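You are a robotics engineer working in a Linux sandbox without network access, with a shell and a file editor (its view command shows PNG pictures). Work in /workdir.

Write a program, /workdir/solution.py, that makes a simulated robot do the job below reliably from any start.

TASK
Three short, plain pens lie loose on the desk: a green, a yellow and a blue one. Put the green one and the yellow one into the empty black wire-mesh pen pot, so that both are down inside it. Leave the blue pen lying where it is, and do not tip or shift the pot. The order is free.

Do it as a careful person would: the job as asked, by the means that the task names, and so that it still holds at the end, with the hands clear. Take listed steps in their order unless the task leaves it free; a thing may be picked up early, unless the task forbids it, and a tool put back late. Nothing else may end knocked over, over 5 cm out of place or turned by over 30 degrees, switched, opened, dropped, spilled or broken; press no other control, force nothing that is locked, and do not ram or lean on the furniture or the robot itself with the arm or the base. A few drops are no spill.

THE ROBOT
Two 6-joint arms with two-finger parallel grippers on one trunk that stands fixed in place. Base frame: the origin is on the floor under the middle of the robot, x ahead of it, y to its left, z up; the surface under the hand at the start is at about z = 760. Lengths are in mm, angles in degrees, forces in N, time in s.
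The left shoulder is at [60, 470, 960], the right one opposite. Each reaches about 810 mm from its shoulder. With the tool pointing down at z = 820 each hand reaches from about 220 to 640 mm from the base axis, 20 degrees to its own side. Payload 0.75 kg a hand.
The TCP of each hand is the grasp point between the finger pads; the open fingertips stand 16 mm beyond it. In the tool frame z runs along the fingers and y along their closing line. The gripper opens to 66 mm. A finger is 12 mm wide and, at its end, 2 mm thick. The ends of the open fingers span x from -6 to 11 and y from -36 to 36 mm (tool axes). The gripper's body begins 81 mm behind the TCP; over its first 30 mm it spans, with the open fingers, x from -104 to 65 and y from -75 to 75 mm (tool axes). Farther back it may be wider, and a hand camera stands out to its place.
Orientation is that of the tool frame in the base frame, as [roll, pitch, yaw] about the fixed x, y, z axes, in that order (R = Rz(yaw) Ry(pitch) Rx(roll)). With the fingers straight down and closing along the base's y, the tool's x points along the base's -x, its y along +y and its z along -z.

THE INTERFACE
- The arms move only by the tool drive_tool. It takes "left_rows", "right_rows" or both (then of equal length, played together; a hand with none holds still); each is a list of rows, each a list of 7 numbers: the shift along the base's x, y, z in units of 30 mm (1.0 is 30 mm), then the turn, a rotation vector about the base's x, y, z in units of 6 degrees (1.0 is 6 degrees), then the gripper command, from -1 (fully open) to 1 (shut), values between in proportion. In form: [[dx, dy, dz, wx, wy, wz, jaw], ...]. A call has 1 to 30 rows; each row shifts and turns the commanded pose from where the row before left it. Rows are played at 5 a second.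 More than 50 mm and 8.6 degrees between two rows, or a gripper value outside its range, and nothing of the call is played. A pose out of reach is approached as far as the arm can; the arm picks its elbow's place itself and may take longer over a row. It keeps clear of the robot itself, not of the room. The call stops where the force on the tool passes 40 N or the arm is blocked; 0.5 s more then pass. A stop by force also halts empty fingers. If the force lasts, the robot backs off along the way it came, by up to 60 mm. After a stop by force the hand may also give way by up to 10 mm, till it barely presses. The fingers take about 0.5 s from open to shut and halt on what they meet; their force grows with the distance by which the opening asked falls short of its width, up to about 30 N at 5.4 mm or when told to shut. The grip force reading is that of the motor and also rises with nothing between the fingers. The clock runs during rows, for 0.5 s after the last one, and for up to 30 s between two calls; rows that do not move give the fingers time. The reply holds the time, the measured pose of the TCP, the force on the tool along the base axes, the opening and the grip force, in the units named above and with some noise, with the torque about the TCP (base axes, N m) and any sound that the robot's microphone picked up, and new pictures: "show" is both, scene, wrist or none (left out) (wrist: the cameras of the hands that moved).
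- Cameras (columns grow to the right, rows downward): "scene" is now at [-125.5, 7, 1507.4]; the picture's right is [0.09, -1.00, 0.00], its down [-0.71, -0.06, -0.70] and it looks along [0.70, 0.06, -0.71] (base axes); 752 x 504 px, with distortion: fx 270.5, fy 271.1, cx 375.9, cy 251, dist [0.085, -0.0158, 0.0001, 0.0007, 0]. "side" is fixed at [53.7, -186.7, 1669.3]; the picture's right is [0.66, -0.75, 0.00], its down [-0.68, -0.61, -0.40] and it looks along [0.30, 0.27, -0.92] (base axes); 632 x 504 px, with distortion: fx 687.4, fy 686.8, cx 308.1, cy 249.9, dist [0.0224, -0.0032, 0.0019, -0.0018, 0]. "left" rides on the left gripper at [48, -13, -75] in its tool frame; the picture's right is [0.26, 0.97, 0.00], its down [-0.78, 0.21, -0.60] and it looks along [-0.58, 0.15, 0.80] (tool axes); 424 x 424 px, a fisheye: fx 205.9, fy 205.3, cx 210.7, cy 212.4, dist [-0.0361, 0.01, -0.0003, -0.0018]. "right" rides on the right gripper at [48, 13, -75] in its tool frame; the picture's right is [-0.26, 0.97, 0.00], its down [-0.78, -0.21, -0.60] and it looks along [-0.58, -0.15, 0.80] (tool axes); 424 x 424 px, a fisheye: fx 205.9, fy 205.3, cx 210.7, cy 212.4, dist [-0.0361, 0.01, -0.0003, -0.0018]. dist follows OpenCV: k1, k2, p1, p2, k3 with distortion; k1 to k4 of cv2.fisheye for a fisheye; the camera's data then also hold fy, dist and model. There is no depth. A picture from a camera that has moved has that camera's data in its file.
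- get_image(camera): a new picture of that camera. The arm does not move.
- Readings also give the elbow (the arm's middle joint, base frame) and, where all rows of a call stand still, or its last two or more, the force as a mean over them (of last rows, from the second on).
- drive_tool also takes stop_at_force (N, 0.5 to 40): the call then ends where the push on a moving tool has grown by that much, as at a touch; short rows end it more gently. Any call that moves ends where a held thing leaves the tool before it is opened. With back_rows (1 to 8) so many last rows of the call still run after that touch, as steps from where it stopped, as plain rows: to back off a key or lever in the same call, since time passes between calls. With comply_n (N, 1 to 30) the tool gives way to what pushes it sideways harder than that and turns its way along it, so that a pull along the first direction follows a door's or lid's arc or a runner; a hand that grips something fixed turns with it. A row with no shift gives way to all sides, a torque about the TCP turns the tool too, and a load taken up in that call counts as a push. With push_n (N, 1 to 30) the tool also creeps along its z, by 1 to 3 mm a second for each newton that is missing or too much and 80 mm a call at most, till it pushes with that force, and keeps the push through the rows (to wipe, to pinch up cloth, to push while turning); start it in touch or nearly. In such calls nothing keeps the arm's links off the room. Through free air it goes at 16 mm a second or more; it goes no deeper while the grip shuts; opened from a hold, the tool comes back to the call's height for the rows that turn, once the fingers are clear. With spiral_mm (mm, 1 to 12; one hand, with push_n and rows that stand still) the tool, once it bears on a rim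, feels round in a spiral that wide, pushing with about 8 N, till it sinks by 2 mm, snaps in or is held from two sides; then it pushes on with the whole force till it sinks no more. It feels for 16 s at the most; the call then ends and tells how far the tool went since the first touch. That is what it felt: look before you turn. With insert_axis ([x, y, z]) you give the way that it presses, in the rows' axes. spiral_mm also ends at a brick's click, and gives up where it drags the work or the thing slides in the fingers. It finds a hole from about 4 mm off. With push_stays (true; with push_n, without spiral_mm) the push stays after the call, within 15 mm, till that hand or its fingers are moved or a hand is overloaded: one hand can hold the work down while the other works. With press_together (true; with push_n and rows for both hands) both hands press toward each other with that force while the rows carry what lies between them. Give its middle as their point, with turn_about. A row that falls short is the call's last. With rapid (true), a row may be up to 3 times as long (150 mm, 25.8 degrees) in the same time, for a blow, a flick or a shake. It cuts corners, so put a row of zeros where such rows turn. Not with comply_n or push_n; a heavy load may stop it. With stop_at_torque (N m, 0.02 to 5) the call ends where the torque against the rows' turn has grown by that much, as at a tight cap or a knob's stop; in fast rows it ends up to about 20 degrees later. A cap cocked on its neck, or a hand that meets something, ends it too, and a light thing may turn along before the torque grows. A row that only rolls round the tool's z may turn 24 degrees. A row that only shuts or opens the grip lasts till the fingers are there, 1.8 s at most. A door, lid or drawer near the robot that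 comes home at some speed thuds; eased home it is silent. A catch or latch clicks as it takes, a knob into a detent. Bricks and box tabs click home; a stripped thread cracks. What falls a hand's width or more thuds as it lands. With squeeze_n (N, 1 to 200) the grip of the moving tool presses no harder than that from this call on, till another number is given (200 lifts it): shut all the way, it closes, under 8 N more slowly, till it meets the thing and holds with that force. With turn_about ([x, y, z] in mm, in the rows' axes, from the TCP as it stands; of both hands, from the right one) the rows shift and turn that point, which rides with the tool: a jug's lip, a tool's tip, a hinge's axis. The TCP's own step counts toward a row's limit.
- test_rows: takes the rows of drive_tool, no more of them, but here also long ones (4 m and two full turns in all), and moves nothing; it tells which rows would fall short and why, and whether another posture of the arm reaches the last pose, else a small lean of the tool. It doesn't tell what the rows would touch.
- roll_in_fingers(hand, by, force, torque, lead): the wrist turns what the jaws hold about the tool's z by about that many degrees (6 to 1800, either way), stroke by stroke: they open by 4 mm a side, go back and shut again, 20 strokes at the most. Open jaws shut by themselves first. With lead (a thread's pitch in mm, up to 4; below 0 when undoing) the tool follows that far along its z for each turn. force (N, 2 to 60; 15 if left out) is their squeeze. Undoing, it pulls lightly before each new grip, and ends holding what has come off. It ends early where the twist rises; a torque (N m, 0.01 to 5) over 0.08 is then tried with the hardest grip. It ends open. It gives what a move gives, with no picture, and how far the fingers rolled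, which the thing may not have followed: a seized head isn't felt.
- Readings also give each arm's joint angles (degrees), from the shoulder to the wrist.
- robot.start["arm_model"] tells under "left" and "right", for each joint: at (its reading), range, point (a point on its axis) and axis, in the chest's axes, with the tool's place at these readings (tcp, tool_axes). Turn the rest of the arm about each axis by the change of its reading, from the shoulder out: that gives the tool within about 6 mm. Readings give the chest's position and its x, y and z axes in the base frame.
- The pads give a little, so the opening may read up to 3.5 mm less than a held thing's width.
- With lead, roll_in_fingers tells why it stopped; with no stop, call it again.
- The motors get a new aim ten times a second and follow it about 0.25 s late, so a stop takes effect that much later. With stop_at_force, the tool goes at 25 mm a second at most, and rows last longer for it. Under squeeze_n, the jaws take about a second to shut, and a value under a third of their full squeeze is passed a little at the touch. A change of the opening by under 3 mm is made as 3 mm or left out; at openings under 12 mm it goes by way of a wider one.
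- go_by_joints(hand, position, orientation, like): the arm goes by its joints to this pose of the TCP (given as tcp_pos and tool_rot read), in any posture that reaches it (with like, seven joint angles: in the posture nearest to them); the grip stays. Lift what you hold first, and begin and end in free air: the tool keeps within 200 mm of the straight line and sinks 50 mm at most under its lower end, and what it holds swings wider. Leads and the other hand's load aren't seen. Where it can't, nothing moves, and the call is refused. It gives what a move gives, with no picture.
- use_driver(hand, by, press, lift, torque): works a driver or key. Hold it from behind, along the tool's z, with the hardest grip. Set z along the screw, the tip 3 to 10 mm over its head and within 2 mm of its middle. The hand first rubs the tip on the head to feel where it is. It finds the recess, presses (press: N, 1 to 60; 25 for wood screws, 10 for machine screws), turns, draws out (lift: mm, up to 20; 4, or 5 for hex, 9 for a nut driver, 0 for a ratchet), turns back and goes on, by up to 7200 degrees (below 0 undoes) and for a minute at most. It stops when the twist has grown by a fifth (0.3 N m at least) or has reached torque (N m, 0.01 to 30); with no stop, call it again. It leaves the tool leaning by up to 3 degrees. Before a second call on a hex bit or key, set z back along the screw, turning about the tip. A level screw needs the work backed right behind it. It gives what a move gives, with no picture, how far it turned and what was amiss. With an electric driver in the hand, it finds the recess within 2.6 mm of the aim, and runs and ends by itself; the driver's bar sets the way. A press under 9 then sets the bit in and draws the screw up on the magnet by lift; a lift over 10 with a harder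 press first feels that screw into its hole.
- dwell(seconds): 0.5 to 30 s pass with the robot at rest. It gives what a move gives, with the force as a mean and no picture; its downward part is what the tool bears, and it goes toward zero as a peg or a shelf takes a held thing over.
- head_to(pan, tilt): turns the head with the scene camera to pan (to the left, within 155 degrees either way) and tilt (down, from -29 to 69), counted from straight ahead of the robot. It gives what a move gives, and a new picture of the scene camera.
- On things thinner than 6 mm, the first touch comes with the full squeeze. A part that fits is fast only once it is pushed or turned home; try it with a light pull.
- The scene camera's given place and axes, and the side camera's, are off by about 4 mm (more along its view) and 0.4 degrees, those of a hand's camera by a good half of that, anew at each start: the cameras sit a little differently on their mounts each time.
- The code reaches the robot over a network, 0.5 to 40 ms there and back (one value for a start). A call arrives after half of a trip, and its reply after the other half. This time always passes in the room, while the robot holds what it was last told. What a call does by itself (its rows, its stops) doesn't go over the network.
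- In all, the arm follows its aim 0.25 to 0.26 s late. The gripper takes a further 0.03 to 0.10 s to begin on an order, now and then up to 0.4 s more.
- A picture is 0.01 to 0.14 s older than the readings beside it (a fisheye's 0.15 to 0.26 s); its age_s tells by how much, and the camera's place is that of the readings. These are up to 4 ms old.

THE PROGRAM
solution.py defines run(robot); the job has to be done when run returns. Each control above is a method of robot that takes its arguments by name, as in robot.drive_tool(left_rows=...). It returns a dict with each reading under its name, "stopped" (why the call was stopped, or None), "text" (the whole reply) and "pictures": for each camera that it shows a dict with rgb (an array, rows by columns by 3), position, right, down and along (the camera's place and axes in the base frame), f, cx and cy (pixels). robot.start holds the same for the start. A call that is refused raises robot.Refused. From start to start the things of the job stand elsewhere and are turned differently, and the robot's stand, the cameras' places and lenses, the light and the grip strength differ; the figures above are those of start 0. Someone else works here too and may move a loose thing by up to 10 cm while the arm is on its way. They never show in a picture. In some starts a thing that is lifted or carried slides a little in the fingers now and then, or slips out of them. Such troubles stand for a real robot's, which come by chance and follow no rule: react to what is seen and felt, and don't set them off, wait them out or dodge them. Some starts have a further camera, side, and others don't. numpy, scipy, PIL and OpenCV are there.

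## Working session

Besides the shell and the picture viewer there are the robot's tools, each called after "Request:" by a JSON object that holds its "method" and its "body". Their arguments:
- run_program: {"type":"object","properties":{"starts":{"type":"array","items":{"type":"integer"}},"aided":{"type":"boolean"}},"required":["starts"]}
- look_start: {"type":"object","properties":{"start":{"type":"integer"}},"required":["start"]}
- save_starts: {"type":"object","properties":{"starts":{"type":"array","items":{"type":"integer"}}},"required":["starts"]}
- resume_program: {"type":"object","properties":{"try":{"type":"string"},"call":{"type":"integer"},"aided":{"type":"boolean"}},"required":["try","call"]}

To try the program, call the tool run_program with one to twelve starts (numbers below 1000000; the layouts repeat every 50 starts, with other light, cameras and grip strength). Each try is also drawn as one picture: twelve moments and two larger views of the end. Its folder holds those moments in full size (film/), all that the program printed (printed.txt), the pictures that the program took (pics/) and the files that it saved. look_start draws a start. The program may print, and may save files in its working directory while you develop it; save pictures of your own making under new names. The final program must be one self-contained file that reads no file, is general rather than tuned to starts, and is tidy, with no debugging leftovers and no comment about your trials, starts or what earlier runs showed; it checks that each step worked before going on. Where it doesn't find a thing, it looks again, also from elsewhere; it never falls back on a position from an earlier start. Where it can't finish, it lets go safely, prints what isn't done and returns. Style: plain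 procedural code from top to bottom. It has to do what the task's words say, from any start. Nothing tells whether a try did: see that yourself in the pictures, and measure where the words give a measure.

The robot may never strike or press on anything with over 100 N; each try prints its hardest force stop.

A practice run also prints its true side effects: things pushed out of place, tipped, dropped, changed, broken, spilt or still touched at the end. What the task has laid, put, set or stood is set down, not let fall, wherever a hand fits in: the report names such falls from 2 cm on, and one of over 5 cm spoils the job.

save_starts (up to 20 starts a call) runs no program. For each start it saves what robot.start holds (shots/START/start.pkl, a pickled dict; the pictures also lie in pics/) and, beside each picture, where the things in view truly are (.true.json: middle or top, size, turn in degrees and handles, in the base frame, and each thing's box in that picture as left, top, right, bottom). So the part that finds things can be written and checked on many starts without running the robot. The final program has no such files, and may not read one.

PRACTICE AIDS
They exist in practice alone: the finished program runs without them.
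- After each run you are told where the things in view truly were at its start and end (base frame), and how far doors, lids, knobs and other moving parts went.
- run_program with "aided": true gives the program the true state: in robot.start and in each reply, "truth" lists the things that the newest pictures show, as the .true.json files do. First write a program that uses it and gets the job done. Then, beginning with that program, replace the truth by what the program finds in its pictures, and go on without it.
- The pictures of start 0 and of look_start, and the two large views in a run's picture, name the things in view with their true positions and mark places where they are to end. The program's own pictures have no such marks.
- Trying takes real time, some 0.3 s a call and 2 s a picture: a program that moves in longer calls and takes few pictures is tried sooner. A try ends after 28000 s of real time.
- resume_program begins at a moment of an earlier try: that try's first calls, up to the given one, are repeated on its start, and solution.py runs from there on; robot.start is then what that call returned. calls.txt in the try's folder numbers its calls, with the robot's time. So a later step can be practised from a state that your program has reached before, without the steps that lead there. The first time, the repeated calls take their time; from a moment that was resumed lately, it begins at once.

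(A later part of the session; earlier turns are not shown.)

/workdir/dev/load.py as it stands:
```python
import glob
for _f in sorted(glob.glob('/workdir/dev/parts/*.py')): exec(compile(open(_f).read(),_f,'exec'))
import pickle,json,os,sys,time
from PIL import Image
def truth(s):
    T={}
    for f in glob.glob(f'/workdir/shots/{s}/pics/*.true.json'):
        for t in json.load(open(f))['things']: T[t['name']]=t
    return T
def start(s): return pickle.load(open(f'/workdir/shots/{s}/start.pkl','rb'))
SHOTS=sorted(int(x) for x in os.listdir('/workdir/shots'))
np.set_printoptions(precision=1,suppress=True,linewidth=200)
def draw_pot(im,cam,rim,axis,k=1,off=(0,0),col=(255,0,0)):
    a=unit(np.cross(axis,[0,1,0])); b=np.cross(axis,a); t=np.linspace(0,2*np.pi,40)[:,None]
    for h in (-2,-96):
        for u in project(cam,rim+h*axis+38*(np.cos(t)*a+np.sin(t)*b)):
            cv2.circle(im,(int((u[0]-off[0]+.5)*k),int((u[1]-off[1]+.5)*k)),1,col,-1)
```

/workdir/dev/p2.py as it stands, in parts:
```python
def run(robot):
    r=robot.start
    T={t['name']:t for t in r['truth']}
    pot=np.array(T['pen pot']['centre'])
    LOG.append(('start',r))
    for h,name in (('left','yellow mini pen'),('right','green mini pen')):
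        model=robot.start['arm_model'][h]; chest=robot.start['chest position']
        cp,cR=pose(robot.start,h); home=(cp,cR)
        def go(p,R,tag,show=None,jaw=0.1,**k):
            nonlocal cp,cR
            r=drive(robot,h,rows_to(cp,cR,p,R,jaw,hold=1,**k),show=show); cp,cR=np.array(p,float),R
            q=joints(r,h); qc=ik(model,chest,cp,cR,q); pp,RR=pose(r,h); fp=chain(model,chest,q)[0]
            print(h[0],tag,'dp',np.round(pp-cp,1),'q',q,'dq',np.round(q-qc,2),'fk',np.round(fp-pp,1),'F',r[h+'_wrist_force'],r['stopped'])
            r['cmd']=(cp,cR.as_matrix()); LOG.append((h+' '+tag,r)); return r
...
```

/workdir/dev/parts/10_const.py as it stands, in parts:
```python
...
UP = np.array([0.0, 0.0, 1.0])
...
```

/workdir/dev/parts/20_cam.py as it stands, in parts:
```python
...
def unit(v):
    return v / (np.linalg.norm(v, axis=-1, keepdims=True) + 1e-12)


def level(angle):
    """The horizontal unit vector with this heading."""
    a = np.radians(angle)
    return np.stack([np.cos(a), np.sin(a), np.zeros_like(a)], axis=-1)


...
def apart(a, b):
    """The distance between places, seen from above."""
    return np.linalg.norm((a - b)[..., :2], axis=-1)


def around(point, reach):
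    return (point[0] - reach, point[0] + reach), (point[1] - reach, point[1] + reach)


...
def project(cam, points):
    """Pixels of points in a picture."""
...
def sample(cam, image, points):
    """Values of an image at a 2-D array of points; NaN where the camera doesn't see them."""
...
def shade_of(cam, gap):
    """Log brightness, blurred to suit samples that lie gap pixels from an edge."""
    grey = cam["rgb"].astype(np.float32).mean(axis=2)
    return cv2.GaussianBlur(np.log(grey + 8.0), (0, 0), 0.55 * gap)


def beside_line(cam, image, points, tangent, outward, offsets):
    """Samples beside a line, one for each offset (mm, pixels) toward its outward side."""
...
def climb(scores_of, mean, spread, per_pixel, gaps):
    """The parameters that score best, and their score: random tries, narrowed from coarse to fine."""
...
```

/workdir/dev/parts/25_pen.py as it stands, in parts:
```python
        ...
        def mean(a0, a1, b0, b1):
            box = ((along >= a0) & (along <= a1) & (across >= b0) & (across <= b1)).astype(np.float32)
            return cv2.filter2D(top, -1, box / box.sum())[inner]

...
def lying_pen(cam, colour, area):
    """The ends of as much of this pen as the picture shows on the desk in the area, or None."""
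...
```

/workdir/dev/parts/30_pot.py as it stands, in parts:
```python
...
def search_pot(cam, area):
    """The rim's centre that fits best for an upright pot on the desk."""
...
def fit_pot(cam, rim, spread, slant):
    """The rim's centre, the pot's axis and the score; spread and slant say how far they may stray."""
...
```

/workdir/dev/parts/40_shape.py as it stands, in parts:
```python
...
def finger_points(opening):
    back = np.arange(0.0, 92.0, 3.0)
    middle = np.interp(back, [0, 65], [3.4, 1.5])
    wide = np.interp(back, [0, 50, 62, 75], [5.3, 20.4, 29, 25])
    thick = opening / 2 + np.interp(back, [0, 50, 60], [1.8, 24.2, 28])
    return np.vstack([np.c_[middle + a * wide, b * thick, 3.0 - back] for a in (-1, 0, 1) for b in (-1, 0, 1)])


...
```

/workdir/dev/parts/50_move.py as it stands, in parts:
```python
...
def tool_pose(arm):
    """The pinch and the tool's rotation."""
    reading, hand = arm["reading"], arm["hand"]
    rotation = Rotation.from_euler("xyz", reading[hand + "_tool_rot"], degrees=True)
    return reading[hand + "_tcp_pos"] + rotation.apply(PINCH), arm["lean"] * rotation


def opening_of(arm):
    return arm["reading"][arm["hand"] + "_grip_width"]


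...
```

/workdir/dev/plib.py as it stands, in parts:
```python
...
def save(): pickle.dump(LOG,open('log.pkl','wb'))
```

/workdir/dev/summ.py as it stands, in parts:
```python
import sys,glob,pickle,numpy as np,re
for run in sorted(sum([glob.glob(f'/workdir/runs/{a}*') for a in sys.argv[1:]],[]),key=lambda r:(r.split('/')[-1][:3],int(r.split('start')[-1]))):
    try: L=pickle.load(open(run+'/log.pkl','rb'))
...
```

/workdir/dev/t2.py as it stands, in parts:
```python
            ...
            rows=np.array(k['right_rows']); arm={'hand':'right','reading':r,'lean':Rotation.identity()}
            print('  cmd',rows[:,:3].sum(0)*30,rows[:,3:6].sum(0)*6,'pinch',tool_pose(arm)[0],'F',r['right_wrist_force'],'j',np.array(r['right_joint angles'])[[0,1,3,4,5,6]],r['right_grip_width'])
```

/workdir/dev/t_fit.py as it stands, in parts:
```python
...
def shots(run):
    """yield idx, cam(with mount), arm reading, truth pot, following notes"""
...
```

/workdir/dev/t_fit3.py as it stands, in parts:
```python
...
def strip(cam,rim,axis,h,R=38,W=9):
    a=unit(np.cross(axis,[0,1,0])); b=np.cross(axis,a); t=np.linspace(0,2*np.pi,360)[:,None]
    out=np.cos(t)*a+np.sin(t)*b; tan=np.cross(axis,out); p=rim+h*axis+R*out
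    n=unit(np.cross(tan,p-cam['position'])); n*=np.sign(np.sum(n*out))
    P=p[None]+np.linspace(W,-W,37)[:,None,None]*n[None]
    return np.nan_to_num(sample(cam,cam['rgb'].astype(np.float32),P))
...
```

View /workdir/v/a.png

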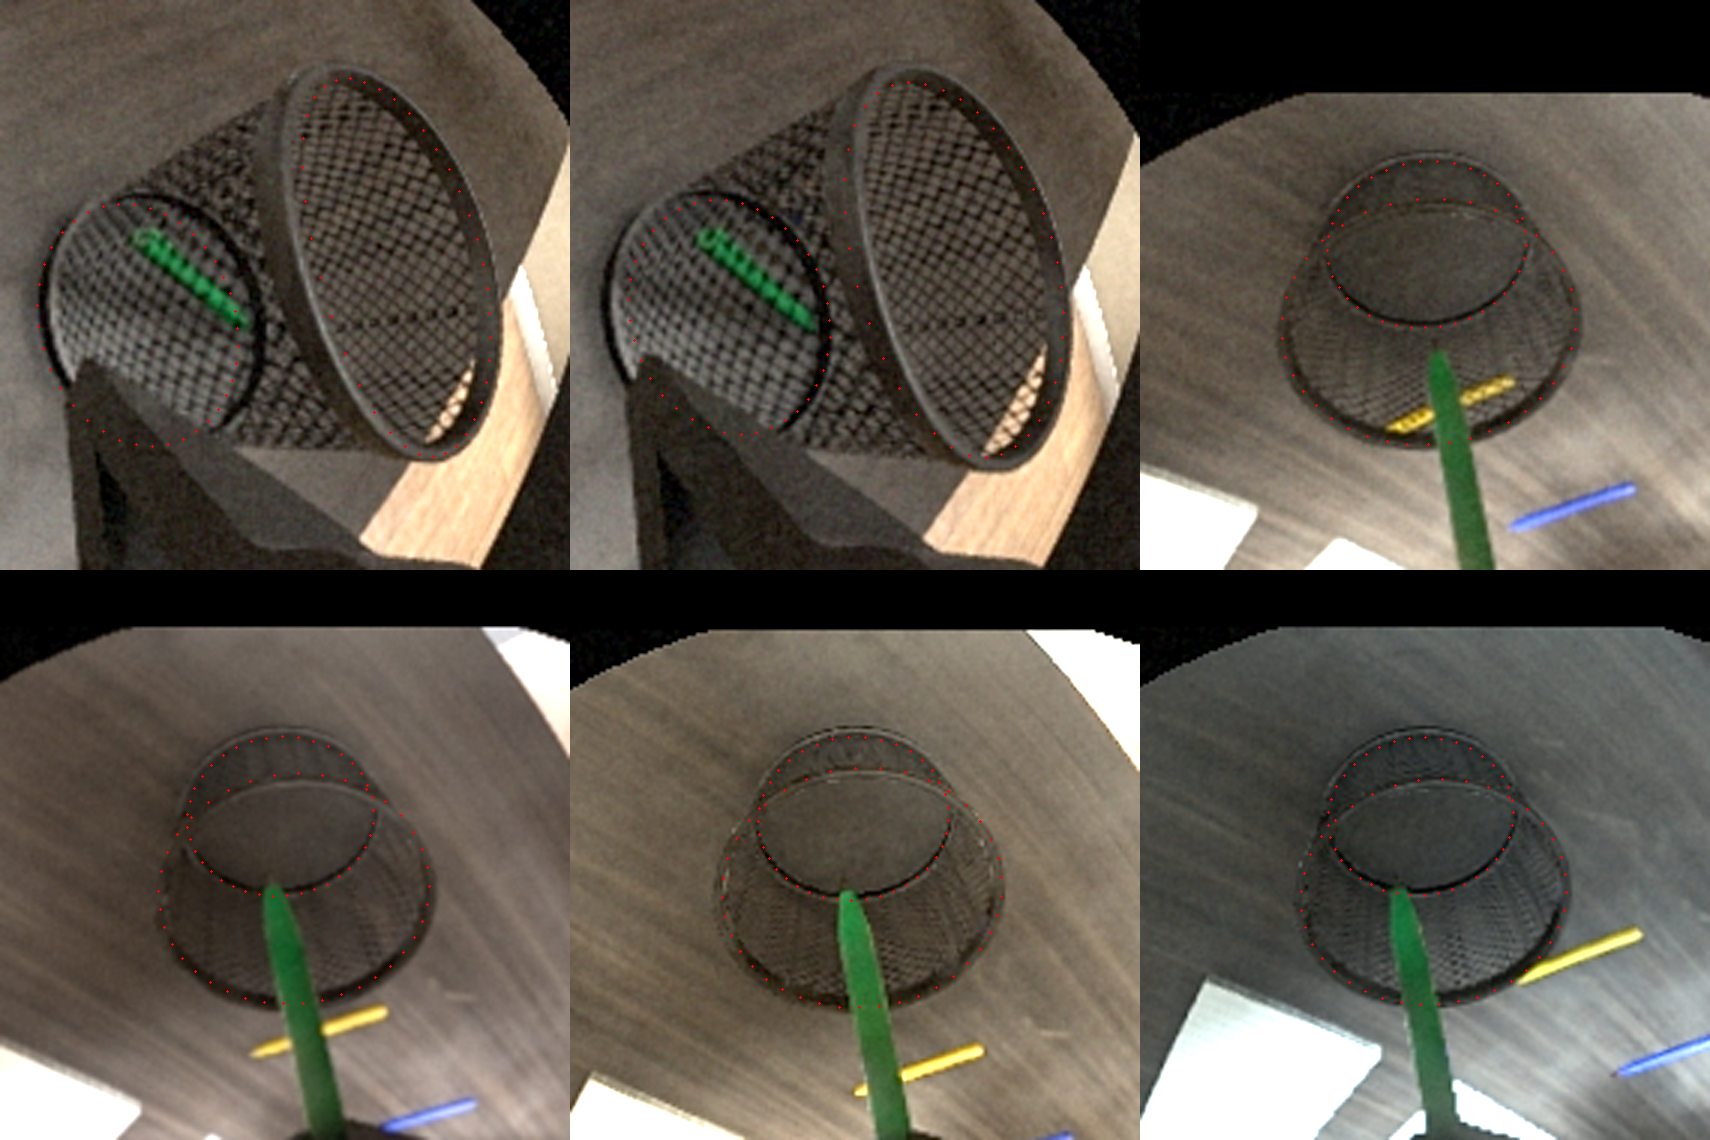

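```bash
cd /workdir && cat > dev/rend.py <<'E'
__name__='x'
exec(open('/workdir/dev/t_fit.py').read())
from scipy.optimize import least_squares
from scipy.special import expit
def rays(cam,u,v):
    a=(u-cam['cx'])/cam['f']; b=(v-cam['cy'])/cam['fy']; s=np.hypot(a,b)+1e-9; k=cam['dist']
    th=np.linspace(0,1.5,600); th=np.interp(s,th*np.polyval([k[3],k[2],k[1],k[0],1],th**2),th)
    return (np.sin(th)*a/s)[...,None]*cam['right']+(np.sin(th)*b/s)[...,None]*cam['down']+np.cos(th)[...,None]*cam['along']
G0=np.array([7.,2.,5.,40.,2.,2.])  # rim band height, thickness, foot height, foot radius, foot thickness, floor
def regions(d,c,rim,axis,g,blur=0.55):
    hb,t,hf,Rf,tf,fl=g
    o=c-rim; oz=o@axis; op=o-oz*axis; dz=d@axis; dp=(d-dz[...,None]*axis)/np.minimum(dz,-.05)[...,None]
    def soft(rho,r):
        gy,gx=np.gradient(rho); return expit((r-rho)/(np.hypot(gx,gy)+.2)/blur)
    def disc(h,*rs):
        rho=np.linalg.norm(op+dp*(h-oz),axis=-1); return [soft(rho,r) for r in rs]
    A,B=disc(0,40,40-t); C,D=disc(-hb,40,40-t); E,F=disc(-98+hf,Rf,Rf-tf); G,=disc(-98,Rf); H,=disc(-98+fl,Rf-tf)
    h=np.clip(oz-(dp@op)/np.sum(dp*dp,axis=-1),-98,0); hull=soft(np.linalg.norm(op+dp*(h-oz)[...,None],axis=-1),39)
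    top=A-B; outer=np.maximum(C-A,0); inner=np.maximum(B-D,0); free=1-top-outer-inner
    ft=(E-F)*free; fo=np.maximum(G-E,0)*free; fi=np.maximum(F-H,0)*free; free=free-ft-fo-fi
    near=np.maximum(hull-A,0)*free; far=np.maximum(hull-E,0)*free
    return np.stack([top,outer,inner,ft,fo,fi,near,far,np.minimum(F,H)*free],-1)
def prep(cam,rim):
    t=np.linspace(0,360,24); P=np.vstack([rim+h*UP+52*level(t) for h in(6,-104)]); uv=project(cam,P)
    x0,y0=np.maximum(uv.min(0).astype(int),0); x1,y1=np.minimum(uv.max(0).astype(int),423)
    u,v=np.meshgrid(np.arange(x0,x1),np.arange(y0,y1)); rgb=cam['rgb'][y0:y1,x0:x1].astype(np.float32)
    I=np.log(rgb.mean(2)+8); bad=cam['fingers'][y0:y1,x0:x1]|(np.hypot(u-cam['cx'],v-cam['cy'])>205)
    b=cv2.GaussianBlur(rgb,(0,0),1); bad|=(np.ptp(b,axis=2)>0.45*b.max(2)+4)|(b.mean(2)>np.median(b)*2.2)
    hullm=cv2.fillConvexPoly(np.zeros(I.shape,np.uint8),cv2.convexHull((uv-[x0,y0]).astype(np.int32)),1)>0
    w=((cv2.dilate(bad.astype(np.uint8),np.ones((5,5)))==0)&hullm).astype(np.float32)
    return rays(cam,u,v),I,w
def resid(P,cam,p,g,s=0.7,full=False):
    d,I,w=P; R=regions(d,cam['position'],p[:3],unit(np.r_[p[3:5]/57.3,1]),g).astype(np.float32)
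    X=np.dstack([I,R])*w[...,None]
    def bl(s): return cv2.GaussianBlur(X,(0,0),s)/(cv2.GaussianBlur(w,(0,0),s)[...,None]+1e-4)
    Y=(bl(s)-bl(max(5,3*s)))[w>0].astype(float)
    co=np.linalg.solve(Y[:,1:].T@Y[:,1:]+np.eye(9)*.3,Y[:,1:].T@Y[:,0]+.3*np.array([0,-.7,-.7,0,-.9,-.9,-.2,-.2,0]))
    r=Y[:,0]-Y[:,1:]@co
    return (r,co,1-r.var()/Y[:,0].var(),R) if full else r
def gn(f,p,steps,n=6):
    for _ in range(n):
        r=f(p); J=np.stack([(f(p+e*s)-r)/s for e,s in zip(np.eye(len(p)),steps)],1)
        dp=-np.linalg.lstsq(J,r,rcond=None)[0]
        c=[(np.sum(f(p+a*dp)**2),a) for a in(1,2.5)]; p=p+min(c)[1]*dp
        if np.abs(dp/steps).max()<.3: break
    return p
def refit(cam,rim,axis,g=G0):
    P=prep(cam,rim); p=np.r_[rim,np.degrees(axis[:2]/axis[2])]
    for s in(2.,1.2,.7): p=gn(lambda p:resid(P,cam,p,g,s),p,np.array([.2]*5))
    return P,p
if sys.argv[0].endswith('rend.py'):
  ims=[]
  for run,i in (('020_start2',19),('020_start2',24),('020_start2',18),('020_start2',11),('020_start3',11),('020_start6',12),('020_start8',12),('020_start8',13)):
    _,cam,arm,T,notes=shots(run)[i]
    r0=search_pot(cam,around(T['pen pot']['centre'],40)); rim,axis,score=fit_pot(cam,r0,6.0,4.0)
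    t=time.time(); P,p=refit(cam,rim,axis); t=time.time()-t
    q=gn(lambda q:np.r_[resid(P,cam,q[:5],q[5:]),0.02*(q[5:]-G0)],np.r_[p,G0],np.array([.2]*5+[.1]*6),10)
    r,co,ex,R=resid(P,cam,q[:5],q[5:],full=True)
    print(run,i,p,'%.1fs'%t,'|',q[:5],q[5:],co*10,round(ex,2))
    a=np.hstack([P[1]-np.median(P[1]),R@co]); ims.append(cv2.resize(np.clip(150+130*a,0,255).astype(np.uint8),(720,380),interpolation=cv2.INTER_CUBIC))
  Image.fromarray(np.vstack([np.hstack(ims[:2]),np.hstack([ims[3],ims[5]])])).save('/workdir/v/a.png')
E
python3 dev/rend.py
```

```text
020_start2 19 [379.   51.1 855.4  -3.6  -5.1] 4.7s | [379.6  52.  855.2  -3.1  -3.5] [ 5.2  3.6  3.1 39.8 -5.4 19.8] [ -0.7   1.7  -7.    5.7 -25.7   0.8  -5.1  -1.    1.3] 0.4
020_start2 24 [381.4  58.9 858.   -2.2   1.1] 4.7s | [380.4  55.1 855.4  -2.7  -1.1] [ 6.3  2.1  8.5 40.6  0.8  2. ] [  2.7  -6.8  -8.2  16.4 -15.4 -17.2  -2.1  -3.1   0.2] 0.49
020_start2 18 [384.   50.8 857.8  -3.3  -3.4] 1.5s | [384.   50.9 855.6  -3.4  -2.7] [ 3.5  1.6 10.4 37.8 -1.2 14.8] [ -2.9   6.  -12.5   8.1  -0.7  11.6  -2.4  -2.8  -1.6] 0.52
020_start2 11 [381.3  61.9 865.   -0.1  -3.7] 1.0s | [382.3  62.7 865.9   2.6  -1.1] [  5.7   2.8  19.4  36.1   1.8 -23.1] [ -3.4  -4.6 -13.6 -11.9  -0.6  -2.7  -0.6  -2.4  -3.5] 0.73
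020_start3 11 [328.2  55.4 858.5   0.    0.3] 1.1s | [330.   58.1 854.6   1.9   3.1] [ 6.3  1.2 13.9 39.7  1.1 10.8] [ -2.8   0.3 -11.6   3.3  -3.1 -20.3  -2.4  -2.6  -2. ] 0.77
020_start6 12 [365.2  38.5 856.1   1.1  -0.9] 3.0s | [366.3  39.9 857.4   3.6   2.1] [ 7.4  2.5 15.8 37.   2.2  9. ] [-1.8 -1.8 -9.5 -9.1 -0.1 -1.2 -2.4 -1.4 -1. ] 0.57
020_start8 12 [385.7   5.1 856.3  -1.2  -0.2] 1.2s | [391.5  10.4 844.5   0.1   1.1] [  7.1  -1.8  -3.1  42.2  -1.  -11.6] [ -3.   -0.9  -9.5  -0.1 -25.8   0.5  -1.3   0.3  -1.2] 0.54
020_start8 13 [386.9   6.2 859.1   0.    0.8] 2.4s | [387.4   7.5 856.2  -0.2   1. ] [ 9.1  1.4  4.5 40.5  1.2 -0.2] [ -1.5  -3.5  -6.4   6.6 -20.3 -22.2  -1.1  -3.   -2.1] 0.41
```

View /workdir/v/a.png

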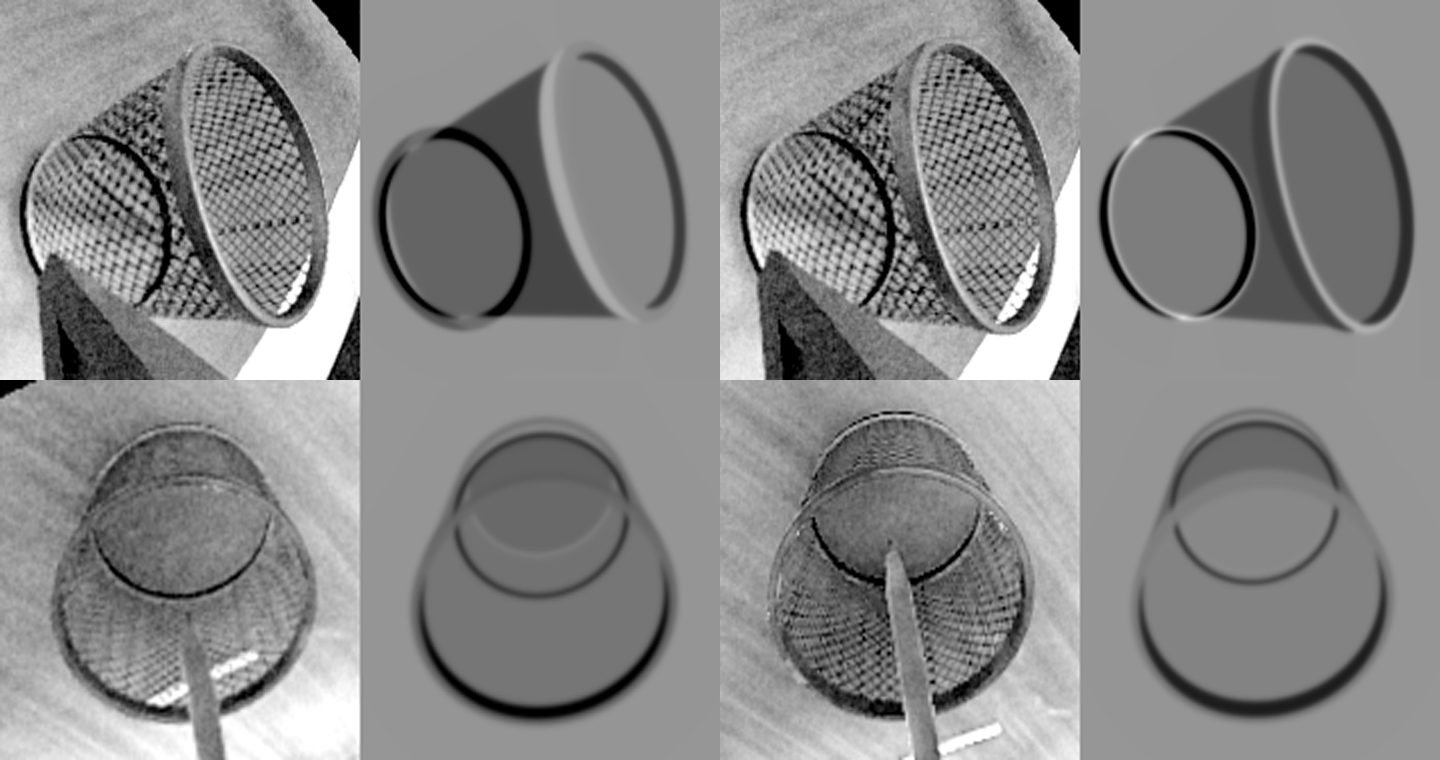

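```bash
cd /workdir && ls runs | tr '\n' ' '; cat > dev/mkset.py <<'E'
__name__='x'
exec(open('/workdir/dev/t_fit.py').read())
D=[]
for run in sorted(sum([glob.glob(f'/workdir/runs/{a}*') for a in sys.argv[1:]],[])):
    run=run.split('/')[-1]
    try: S=shots(run)
    except Exception as e: print(run,repr(e)); continue
    for i,cam,arm,T,notes in S:
        if 'pen pot' not in T or i<4: continue
        kind=notes[0][0].strip() if notes else '?'
        if kind in('pick','put'): kind+=str(int(notes[0][1]))
        pinch,rot=tool_pose(arm)
        cam['rgb']=np.array(cam['rgb'])
        D.append(dict(run=run,i=i,cam=cam,hand=arm['hand'],pinch=pinch,rot=rot.as_matrix(),q=arm['reading'][arm['hand']+'_joint angles'],T=T,kind=kind,opening=opening_of(arm)))
pickle.dump(D,open('/workdir/dev/set.pkl','wb'))
import collections; print(collections.Counter(d['kind'] for d in D), collections.Counter(d['run'] for d in D))
print(D[0]['T']['green mini pen'])
E
python3 dev/mkset.py 020 019
```

```text
002_start2 003_start1 003_start6 006_start6 007_start1 008_start0 008_start2 008_start3 008_start4 008_start5 008_start7 009_start0 010_start0 011_start1 012_start0 012_start2 012_start4 012_start5 012_start7 013_start0 014_start0 015_start0 016_start0 017_start0 017_start3 017_start4 017_start5 018_start4 018_start5 019_start0 019_start4 019_start5 019_start7 020_start1 020_start2 020_start3 020_start5 020_start6 020_start8 Counter({'tip': 127, 'pot': 77, 'pen': 74, '?': 26, 'pick120': 20, 'pick60': 19, 'pick20': 16, 'put95': 11, 'put55': 11, 'put22': 11, 'down': 11}) Counter({'020_start2': 63, '019_start0': 54, '019_start4': 54, '019_start7': 54, '019_start5': 50, '020_start5': 30, '020_start1': 29, '020_start3': 23, '020_start6': 23, '020_start8': 23})
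{'name': 'green mini pen', 'centre': [400.0, -120.0, 763.0], 'size': [7.0, 7.0, 80.0], 'yaw': -70.0, 'tilt': 90, 'foot_top_z': [760.0, 767.0]}
```

```bash
cd /workdir && cat > dev/t_band.py <<'E'
__name__='x'
exec(open('/workdir/dev/t_fit.py').read())
from scipy.optimize import least_squares
PAR=dict(hb=6.5,t=2.0,hf=6.0,fl=2.0,Rf=40.0,sat=0.25,wall=39.0,blur=0.55,gaps=(3.0,2.0,1.2),wsil=1.0)
_cache={}
def band_scores(cam,rims,axes,gap):
    P=PAR
    key=(id(cam),gap,P['blur'])
    if key not in _cache:
        if len(_cache)>20: _cache.clear()
        shade=shade_of(cam,gap*P['blur']/0.55)
        if 'fingers' in cam: shade[cam['fingers']]=np.nan
        _cache[key]=(shade,cam)
    shade=_cache[key][0]
    rims,axes=rims[:,None],axes[:,None]
    view=cam['position']-rims
    toward=view-np.sum(view*axes,axis=-1,keepdims=True)*axes
    side=np.arccos(np.minimum(39/(np.linalg.norm(toward,axis=-1,keepdims=True)+1e-6),1.0))
    toward=unit(toward); across=np.cross(axes,toward)
    def spread(n): return np.linspace(-1,1,2*n+1)[None,1::2,None]
    votes=[];W=[]
    for ang,r,z0,z1,ws in ((np.pi+(np.pi-side)*spread(26),40-P['t'],0,-P['hb'],(P['wsil'],1)),(side*spread(10),40,0,-P['hb'],(1,1)),
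                        (np.pi+(np.pi-side)*spread(14),P['Rf']-P['t'],-98+P['hf'],-98+P['fl'],(1,1)),(side*spread(12),P['Rf'],-98+P['hf'],-98,(1,P['wsil']))):
        out=np.cos(ang)*toward+np.sin(ang)*across
        p=rims+(z0+z1)/2*axes+r*out; sight=p-cam['position']
        n=unit(np.cross(np.cross(axes,out),sight)); up=np.sum(n*axes,axis=-1,keepdims=True); n=n*np.sign(up); w=np.abs(up)*(z0-z1)/2
        g=gap*np.linalg.norm(sight,axis=-1,keepdims=True)/cam['f']
        for s,wt in zip((1,-1),ws):
            votes.append(sample(cam,shade,p+s*(w+g)*n)-sample(cam,shade,p+s*np.maximum(w-g,0)*n)); W+=[wt]*votes[-1].shape[1]
    for ang in(side,-side):
        out=np.cos(ang)*toward+np.sin(ang)*across
        o,i=beside_line(cam,shade,rims+(-49+38*spread(8))*axes+P['wall']*out,axes,out,[(0,gap),(0,-gap)])
        votes.append(o-i); W+=[P['wsil']]*8
    W=np.array(W); v=np.tanh(np.hstack(votes)/P['sat'])
    return np.nansum(v*W,axis=1)/np.maximum((np.isfinite(v)*W).sum(axis=1),0.7*W.sum())
def fit_band(cam,rim,spread=6.,slant=4.):
    f=lambda tr,gap: band_scores(cam,tr[:,:3]+49*unit(np.c_[tr[:,3:],np.ones(len(tr))]),unit(np.c_[tr[:,3:],np.ones(len(tr))]),gap)
    sl=np.radians(slant)
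    best,score=climb(f,np.r_[rim-49*UP,0,0],[spread]*3+[sl]*2,[.5,.5,.8,sl/5,sl/5],PAR['gaps'])
    ax=unit(np.r_[best[3:],1]); return best[:3]+49*ax,ax,score
def pen_pixels(d):
    cam=d['cam']; out=[]
    for c in('green','yellow','blue'):
        t=d['T'].get(c+' mini pen')
        if not t or t['centre'][2]>765 or apart(np.array(t['centre']),np.array(d['T']['pen pot']['centre']))<50: continue
        e=lying_pen(cam,c,around(t['centre'],55))
        if e is None or not 62<apart(*e)<92: continue
        uv=project(cam,np.linspace(*e,5)+np.linspace(-.1,.1,5)[:,None]*(e[1]-e[0])).astype(int)
        if uv.min()<3 or uv.max()>420 or cam['fingers'][uv[:,1],uv[:,0]].any() or np.hypot(*(uv-211).T).max()>200: continue
        dd=level(t['yaw']+90.); dd=dd*np.sign(dd[0]); e=e if (e[1]-e[0])@dd>0 else e[::-1]
        m=np.r_[t['centre'][:2],763.5]; out.append((unit(e-cam['position']),np.array([m-40*dd,m+36.5*dd])))
    return out
def reference(d,mid):
    """true = R(seen-pinch)+pinch+t"""
    cam=d['cam']; c=cam['position']; pin=d['pinch']; T=np.array(d['T']['pen pot']['centre']); los=unit(mid-c)
    def f(p):
        R=Rotation.from_rotvec(p[:3],degrees=True).inv(); back=lambda x:R.apply(x-p[3:]-pin)+pin
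        e=back(T)-mid; r=[(e-(e@los)*los)/1.0,[(e@los)/5.]]
        for rays,P in d['pens']: r.append(((unit(back(P)-c)-rays)*205/0.8).ravel())
        return np.concatenate(r)
    s=least_squares(f,np.zeros(6)); sd=np.sqrt(np.diag(np.linalg.pinv(s.jac.T@s.jac)))
    return s.x,sd,np.sqrt(2*s.cost)
if sys.argv[0].endswith('t_band.py'):
    D=pickle.load(open('/workdir/dev/set.pkl','rb')); K=[]
    for d in D:
        if d['kind'] in('?','down') or (d['run'].startswith('019') and d['kind']!='pot'): continue
        d['pens']=pen_pixels(d)
        if len(d['pens'])<2: continue
        cam=d['cam']; d['r0']=search_pot(cam,around(d['T']['pen pot']['centre'],40))
        r,a,s=fit_pot(cam,d['r0'],6.,4.); r2,a2,s2=fit_band(cam,d['r0'])
        if s<0.5: continue
        x,sd,res=reference(d,r2-49*a2); ra=Rotation.from_rotvec(x[:3],degrees=True).inv().apply(UP)
        d['ref']=x; d['sd']=sd; d['res']=res; d['ra']=ra; K.append(d)
        print(d['run'][2:],d['i'],d['kind'],d['hand'][0],len(d['pens']),'ref',np.degrees(ra[:2]),sd[:2].max().round(1),res.round(1),'old',np.degrees((a-ra)[:2]),'new',np.degrees((a2-ra)[:2]),round(s2,2),flush=True)
    pickle.dump(K,open('/workdir/dev/set2.pkl','wb'))
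E
time python3 dev/t_band.py > v/o.txt; wc -l v/o.txt; awk 'NR%2==0' v/o.txt | head -50
```

```text
32 v/o.txt
0_start1 7 pick120 r 2 ref [ 3.5 -2.7] 1.2 1.3 old [-5.6 -4.7] new [-2.5 -1.4] 0.78
0_start1 11 put95 r 2 ref [ 5.8 -2.7] 1.3 1.1 old [-3.3 -0.9] new [-1.4  0.7] 0.44
0_start1 18 pick120 l 2 ref [-1.4 -1.2] 1.5 1.0 old [-4.2 10.3] new [-0.7  3.5] 0.63
0_start1 23 pot l 2 ref [-3.2  0.1] 4.2 1.3 old [-0.4  8.6] new [2.1 1.4] 0.65
0_start2 16 pot l 2 ref [-2.3  0.8] 1.9 0.8 old [ -5.8 -13.1] new [-1.5  0.4] 0.64
0_start2 26 pot l 2 ref [-2.2  1.3] 1.9 0.6 old [-2.4  3.1] new [-1.6  0.1] 0.66
0_start2 38 pot l 2 ref [-2.6  1.6] 1.9 0.7 old [ -4.5 -14.9] new [-0.8 -0. ] 0.66
0_start2 49 pot l 2 ref [-1.9  1.3] 1.7 0.6 old [-2.4  2.5] new [-1.6  0.3] 0.65
0_start3 5 pot r 2 ref [2.7 0.5] 1.0 0.9 old [-1.8 -4.5] new [-1.9 -0.5] 0.68
0_start3 17 pot l 2 ref [-1.1  0.4] 1.6 0.9 old [-2.2  2.5] new [-1.   1.1] 0.51
0_start5 10 tip l 2 ref [3.9 4.4] 1.4 1.0 old [-4.6  3.9] new [-2.2  0.8] 0.53
0_start6 4 pot r 2 ref [ 3.2 -0.4] 0.9 1.5 old [-3.7 -3.4] new [-2.  -0.4] 0.58
0_start6 6 pot r 3 ref [ 2.3 -0.6] 0.8 1.6 old [-4.1 -5.1] new [-1.7 -1.3] 0.62
0_start6 18 pick120 l 2 ref [-0.   0.6] 1.1 0.9 old [-2.9  7.8] new [-0.9  0.5] 0.77
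0_start8 6 pot r 2 ref [0.8 0.3] 1.3 1.6 old [-5.1 -3.9] new [-3.  -1.4] 0.76
0_start8 17 pot l 2 ref [1.6 0.8] 1.8 1.0 old [-5.2  3.6] new [-2.2  1.4] 0.52
real	1m38.135s
user	1m37.305s
sys	0m1.218s
```

```bash
cd /workdir && cat > dev/t_band2.py <<'E'
__name__='x'
exec(open('/workdir/dev/t_band.py').read())
D=pickle.load(open('/workdir/dev/set.pkl','rb'))
C=[d for d in D if d['run'].startswith('020') and d['kind'] in('pick60','pick120','put55','put22')]
K=[]
for d in C:
    r0=search_pot(d['cam'],around(d['T']['pen pot']['centre'],25)); r,a,s=fit_band(d['cam'],r0)
    if s>0.5: d['p']=np.r_[r-49*a,a[:2]/a[2]]; K.append(d)
    print(d['run'][9:],d['kind'],np.degrees(a[:2]),round(s,2),end='; ')
print(len(K),len(C))
def local(d):
    cam=d['cam']; f=lambda tr,gap: band_scores(cam,tr[:,:3]+49*unit(np.c_[tr[:,3:],np.ones(len(tr))]),unit(np.c_[tr[:,3:],np.ones(len(tr))]),gap)
    return climb(f,d['p'],[.3]*3+[.005]*2,[.5,.5,.8,.012,.012],(1.2,))[1]
base=np.array([local(d) for d in K]); print(base.mean())
for k,vs in dict(hb=(5.5,7.5),t=(1.2,2.8),hf=(4.5,7.5,9),fl=(0.5,3.5),Rf=(39,41),wall=(38,40)).items():
    o=PAR[k]
    for v in vs:
        PAR[k]=v; s=np.array([local(d) for d in K])-base; print(k,v,'%.4f +- %.4f'%(s.mean(),s.std()/len(s)**.5),flush=True)
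    PAR[k]=o
E
time python3 dev/t_band2.py
```

```text
1 pick120 [ 1. -4.] 0.78; 1 pick60 [ 0.  -4.2] 0.77; 1 put55 [ 3.2 -3.2] 0.56; 1 put22 [ 3.4 -3.4] 0.5; 1 pick120 [-2.   2.3] 0.63; 1 pick60 [-1.5  1.7] 0.62; 1 pick120 [-1.1  1.7] 0.58; 1 pick60 [-1.1 -0.1] 0.56; 1 put55 [-1.7 -1.8] 0.51; 1 put22 [-1.7 -0.1] 0.44; 2 pick120 [ 0.2 -3.2] 0.79; 2 pick60 [ 6.4 17.1] 0.57; 2 put55 [-0.2 -3.9] 0.54; 2 put22 [-0.1 -3.5] 0.48; 2 pick120 [-2.9  0.5] 0.69; 2 pick60 [-3.6 -0.5] 0.77; 2 pick120 [-4.3  0.3] 0.69; 2 pick60 [-3.2 -0.5] 0.77; 2 pick120 [-1.6 -1.5] 0.74; 2 pick60 [-0.9 -1.3] 0.65; 2 pick120 [-1.7 -1.2] 0.72; 2 pick60 [-0.4 -2.1] 0.67; 2 pick120 [-3.4  0.8] 0.69; 2 pick60 [-4.2  0.8] 0.74; 2 pick120 [-3.4  0.6] 0.67; 2 pick60 [-4.3  0.3] 0.75; 2 pick120 [-1.8 -1.5] 0.69; 2 pick60 [-1.1 -1.3] 0.69; 3 pick120 [-1.3 -1.5] 0.81; 3 pick60 [-1.7 -1.9] 0.61; 3 put55 [1.  1.1] 0.49; 3 put22 [-0.2 -0.5] 0.47; 3 pick120 [1.3 1.1] 0.68; 3 pick60 [0.8 1.6] 0.72; 3 put55 [-1.3 -2.6] 0.45; 3 put22 [-1.1 -2.6] 0.46; 5 pick120 [2.2 2.6] 0.52; 5 pick60 [-0.1 18.5] 0.26; 5 put55 [1.7 2.8] 0.46; 5 put22 [2.2 3.9] 0.46; 5 pick120 [2.7 0.7] 0.55; 5 pick120 [ 0.8 -4.5] 0.48; 5 pick60 [3.  0.5] 0.58; 5 put55 [0.8 5.5] 0.51; 5 put22 [1.6 4.2] 0.49; 6 pick120 [-0.1 -2.2] 0.77; 6 pick60 [-1.1 -2.2] 0.75; 6 put55 [ 1.8 -0.2] 0.47; 6 put22 [ 0.7 -1.3] 0.51; 6 pick120 [-0.9  1.1] 0.77; 6 pick60 [-2.2  1.3] 0.57; 6 put55 [ 1.8 -2.2] 0.48; 6 put22 [0.5 0.7] 0.44; 8 pick120 [-2.2 -0.9] 0.81; 8 pick60 [-2.7 -1.8] 0.73; 8 put55 [-1.   0.8] 0.55; 8 put22 [-0.4  0.3] 0.5; 8 pick120 [0.8 4.1] 0.55; 8 pick60 [1.4 3.5] 0.53; 8 put55 [0.2 2.9] 0.44; 8 put22 [-0.8  2.9] 0.39; 43 61
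0.6611916958379218
hb 5.5 -0.0198 +- 0.0024
hb 7.5 0.0045 +- 0.0019
t 1.2 0.0021 +- 0.0027
t 2.8 -0.0137 +- 0.0027
hf 4.5 -0.0266 +- 0.0018
hf 7.5 0.0217 +- 0.0020
hf 9 0.0342 +- 0.0032
fl 0.5 -0.0043 +- 0.0015
fl 3.5 0.0022 +- 0.0013
Rf 39 -0.0525 +- 0.0043
Rf 41 0.0365 +- 0.0053
wall 38 -0.0124 +- 0.0024
wall 40 -0.0120 +- 0.0031
real	0m45.791s
user	0m45.524s
sys	0m0.408s
```

```bash
cd /workdir && python3 - <<'E'
s=open('dev/t_band.py').read()
s=s.replace("PAR=dict(hb=6.5,t=2.0,","PAR=dict(tf=2.0,fb=0.0,hfi=6.0,hb=6.5,t=2.0,").replace("P['Rf']-P['t'],-98+P['hf'],-98+P['fl']","P['Rf']-P['tf'],-98+P['hfi'],-98+P['fl']").replace("P['Rf'],-98+P['hf'],-98,","P['Rf'],-98+P['hf'],-98+P['fb'],")
open('dev/t_band.py','w').write(s)
s=open('dev/t_band2.py').read()
s=s[:s.index('base=np')].replace("    print(d['run'][9:],d['kind'],np.degrees(a[:2]),round(s,2),end='; ')\n","").replace("if s>0.5:","if s>0.45 and a[2]>0.99:")+'''
PAR.update(hb=7.,t=1.7,hf=8.,hfi=8.)
base=np.mean([local(d) for d in K])
for step in (1.5,1.0,0.5):
  for k,m in dict(Rf=.7,hf=1,hfi=1,fb=1,fl=1,tf=.6,hb=1,t=.5,wall=.5).items():
    for sg in(1,-1):
        moved=False
        while True:
            PAR[k]+=sg*step*m; s=np.mean([local(d) for d in K])
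            if s>base+0.001: base=s; moved=True
            else: PAR[k]-=sg*step*m; break
        if moved: break
  print(round(base,3),{k:round(v,1) for k,v in PAR.items() if k not in('gaps',)},flush=True)
'''
open('dev/t_band2.py','w').write(s)
E
time python3 dev/t_band2.py
```

```text
55 61
0.684 {'tf': 2.9, 'fb': 0.0, 'hfi': 9.5, 'hb': 7.0, 't': 2.5, 'hf': 9.5, 'fl': 2.0, 'Rf': 41.0, 'sat': 0.2, 'wall': 39.0, 'blur': 0.6, 'wsil': 1.0}
0.685 {'tf': 2.9, 'fb': 0.0, 'hfi': 9.5, 'hb': 7.0, 't': 2.5, 'hf': 9.5, 'fl': 3.0, 'Rf': 41.0, 'sat': 0.2, 'wall': 39.0, 'blur': 0.6, 'wsil': 1.0}
0.691 {'tf': 3.2, 'fb': 0.0, 'hfi': 9.5, 'hb': 7.0, 't': 2.5, 'hf': 9.5, 'fl': 3.0, 'Rf': 41.4, 'sat': 0.2, 'wall': 39.2, 'blur': 0.6, 'wsil': 1.0}
real	3m21.103s
user	3m19.613s
sys	0m1.528s
```

```bash
cd /workdir && cat > dev/t_mask.py <<'E'
__name__='x'
exec(open('/workdir/dev/t_fit.py').read())
D=pickle.load(open('/workdir/dev/set.pkl','rb'))
ims=[]
for run,i in(('020_start2',19),('020_start6',12),('020_start6',5)):
    d=[d for d in D if d['run']==run and d['i']==i][0]; cam=d['cam']; R=Rotation.from_matrix(d['rot'])
    im=(255*(cam['rgb']/255.)**0.6).astype(np.uint8).copy()
    cv2.drawContours(im,cv2.findContours(cam['fingers'].astype(np.uint8),0,2)[0],-1,(255,0,0),1)
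    f=finger_points(d['opening']+3)
    for p,u in zip(f,project(cam,d['pinch']+R.apply(f+1.5*UP))): cv2.circle(im,tuple(int(x) for x in u),1,(0,255,0) if p[2]>-55 else (0,255,255),-1)
    ims.append(im)
Image.fromarray(np.hstack(ims)).save('v/a.png')
E
python3 dev/t_mask.py
```

```text
(no output)
```

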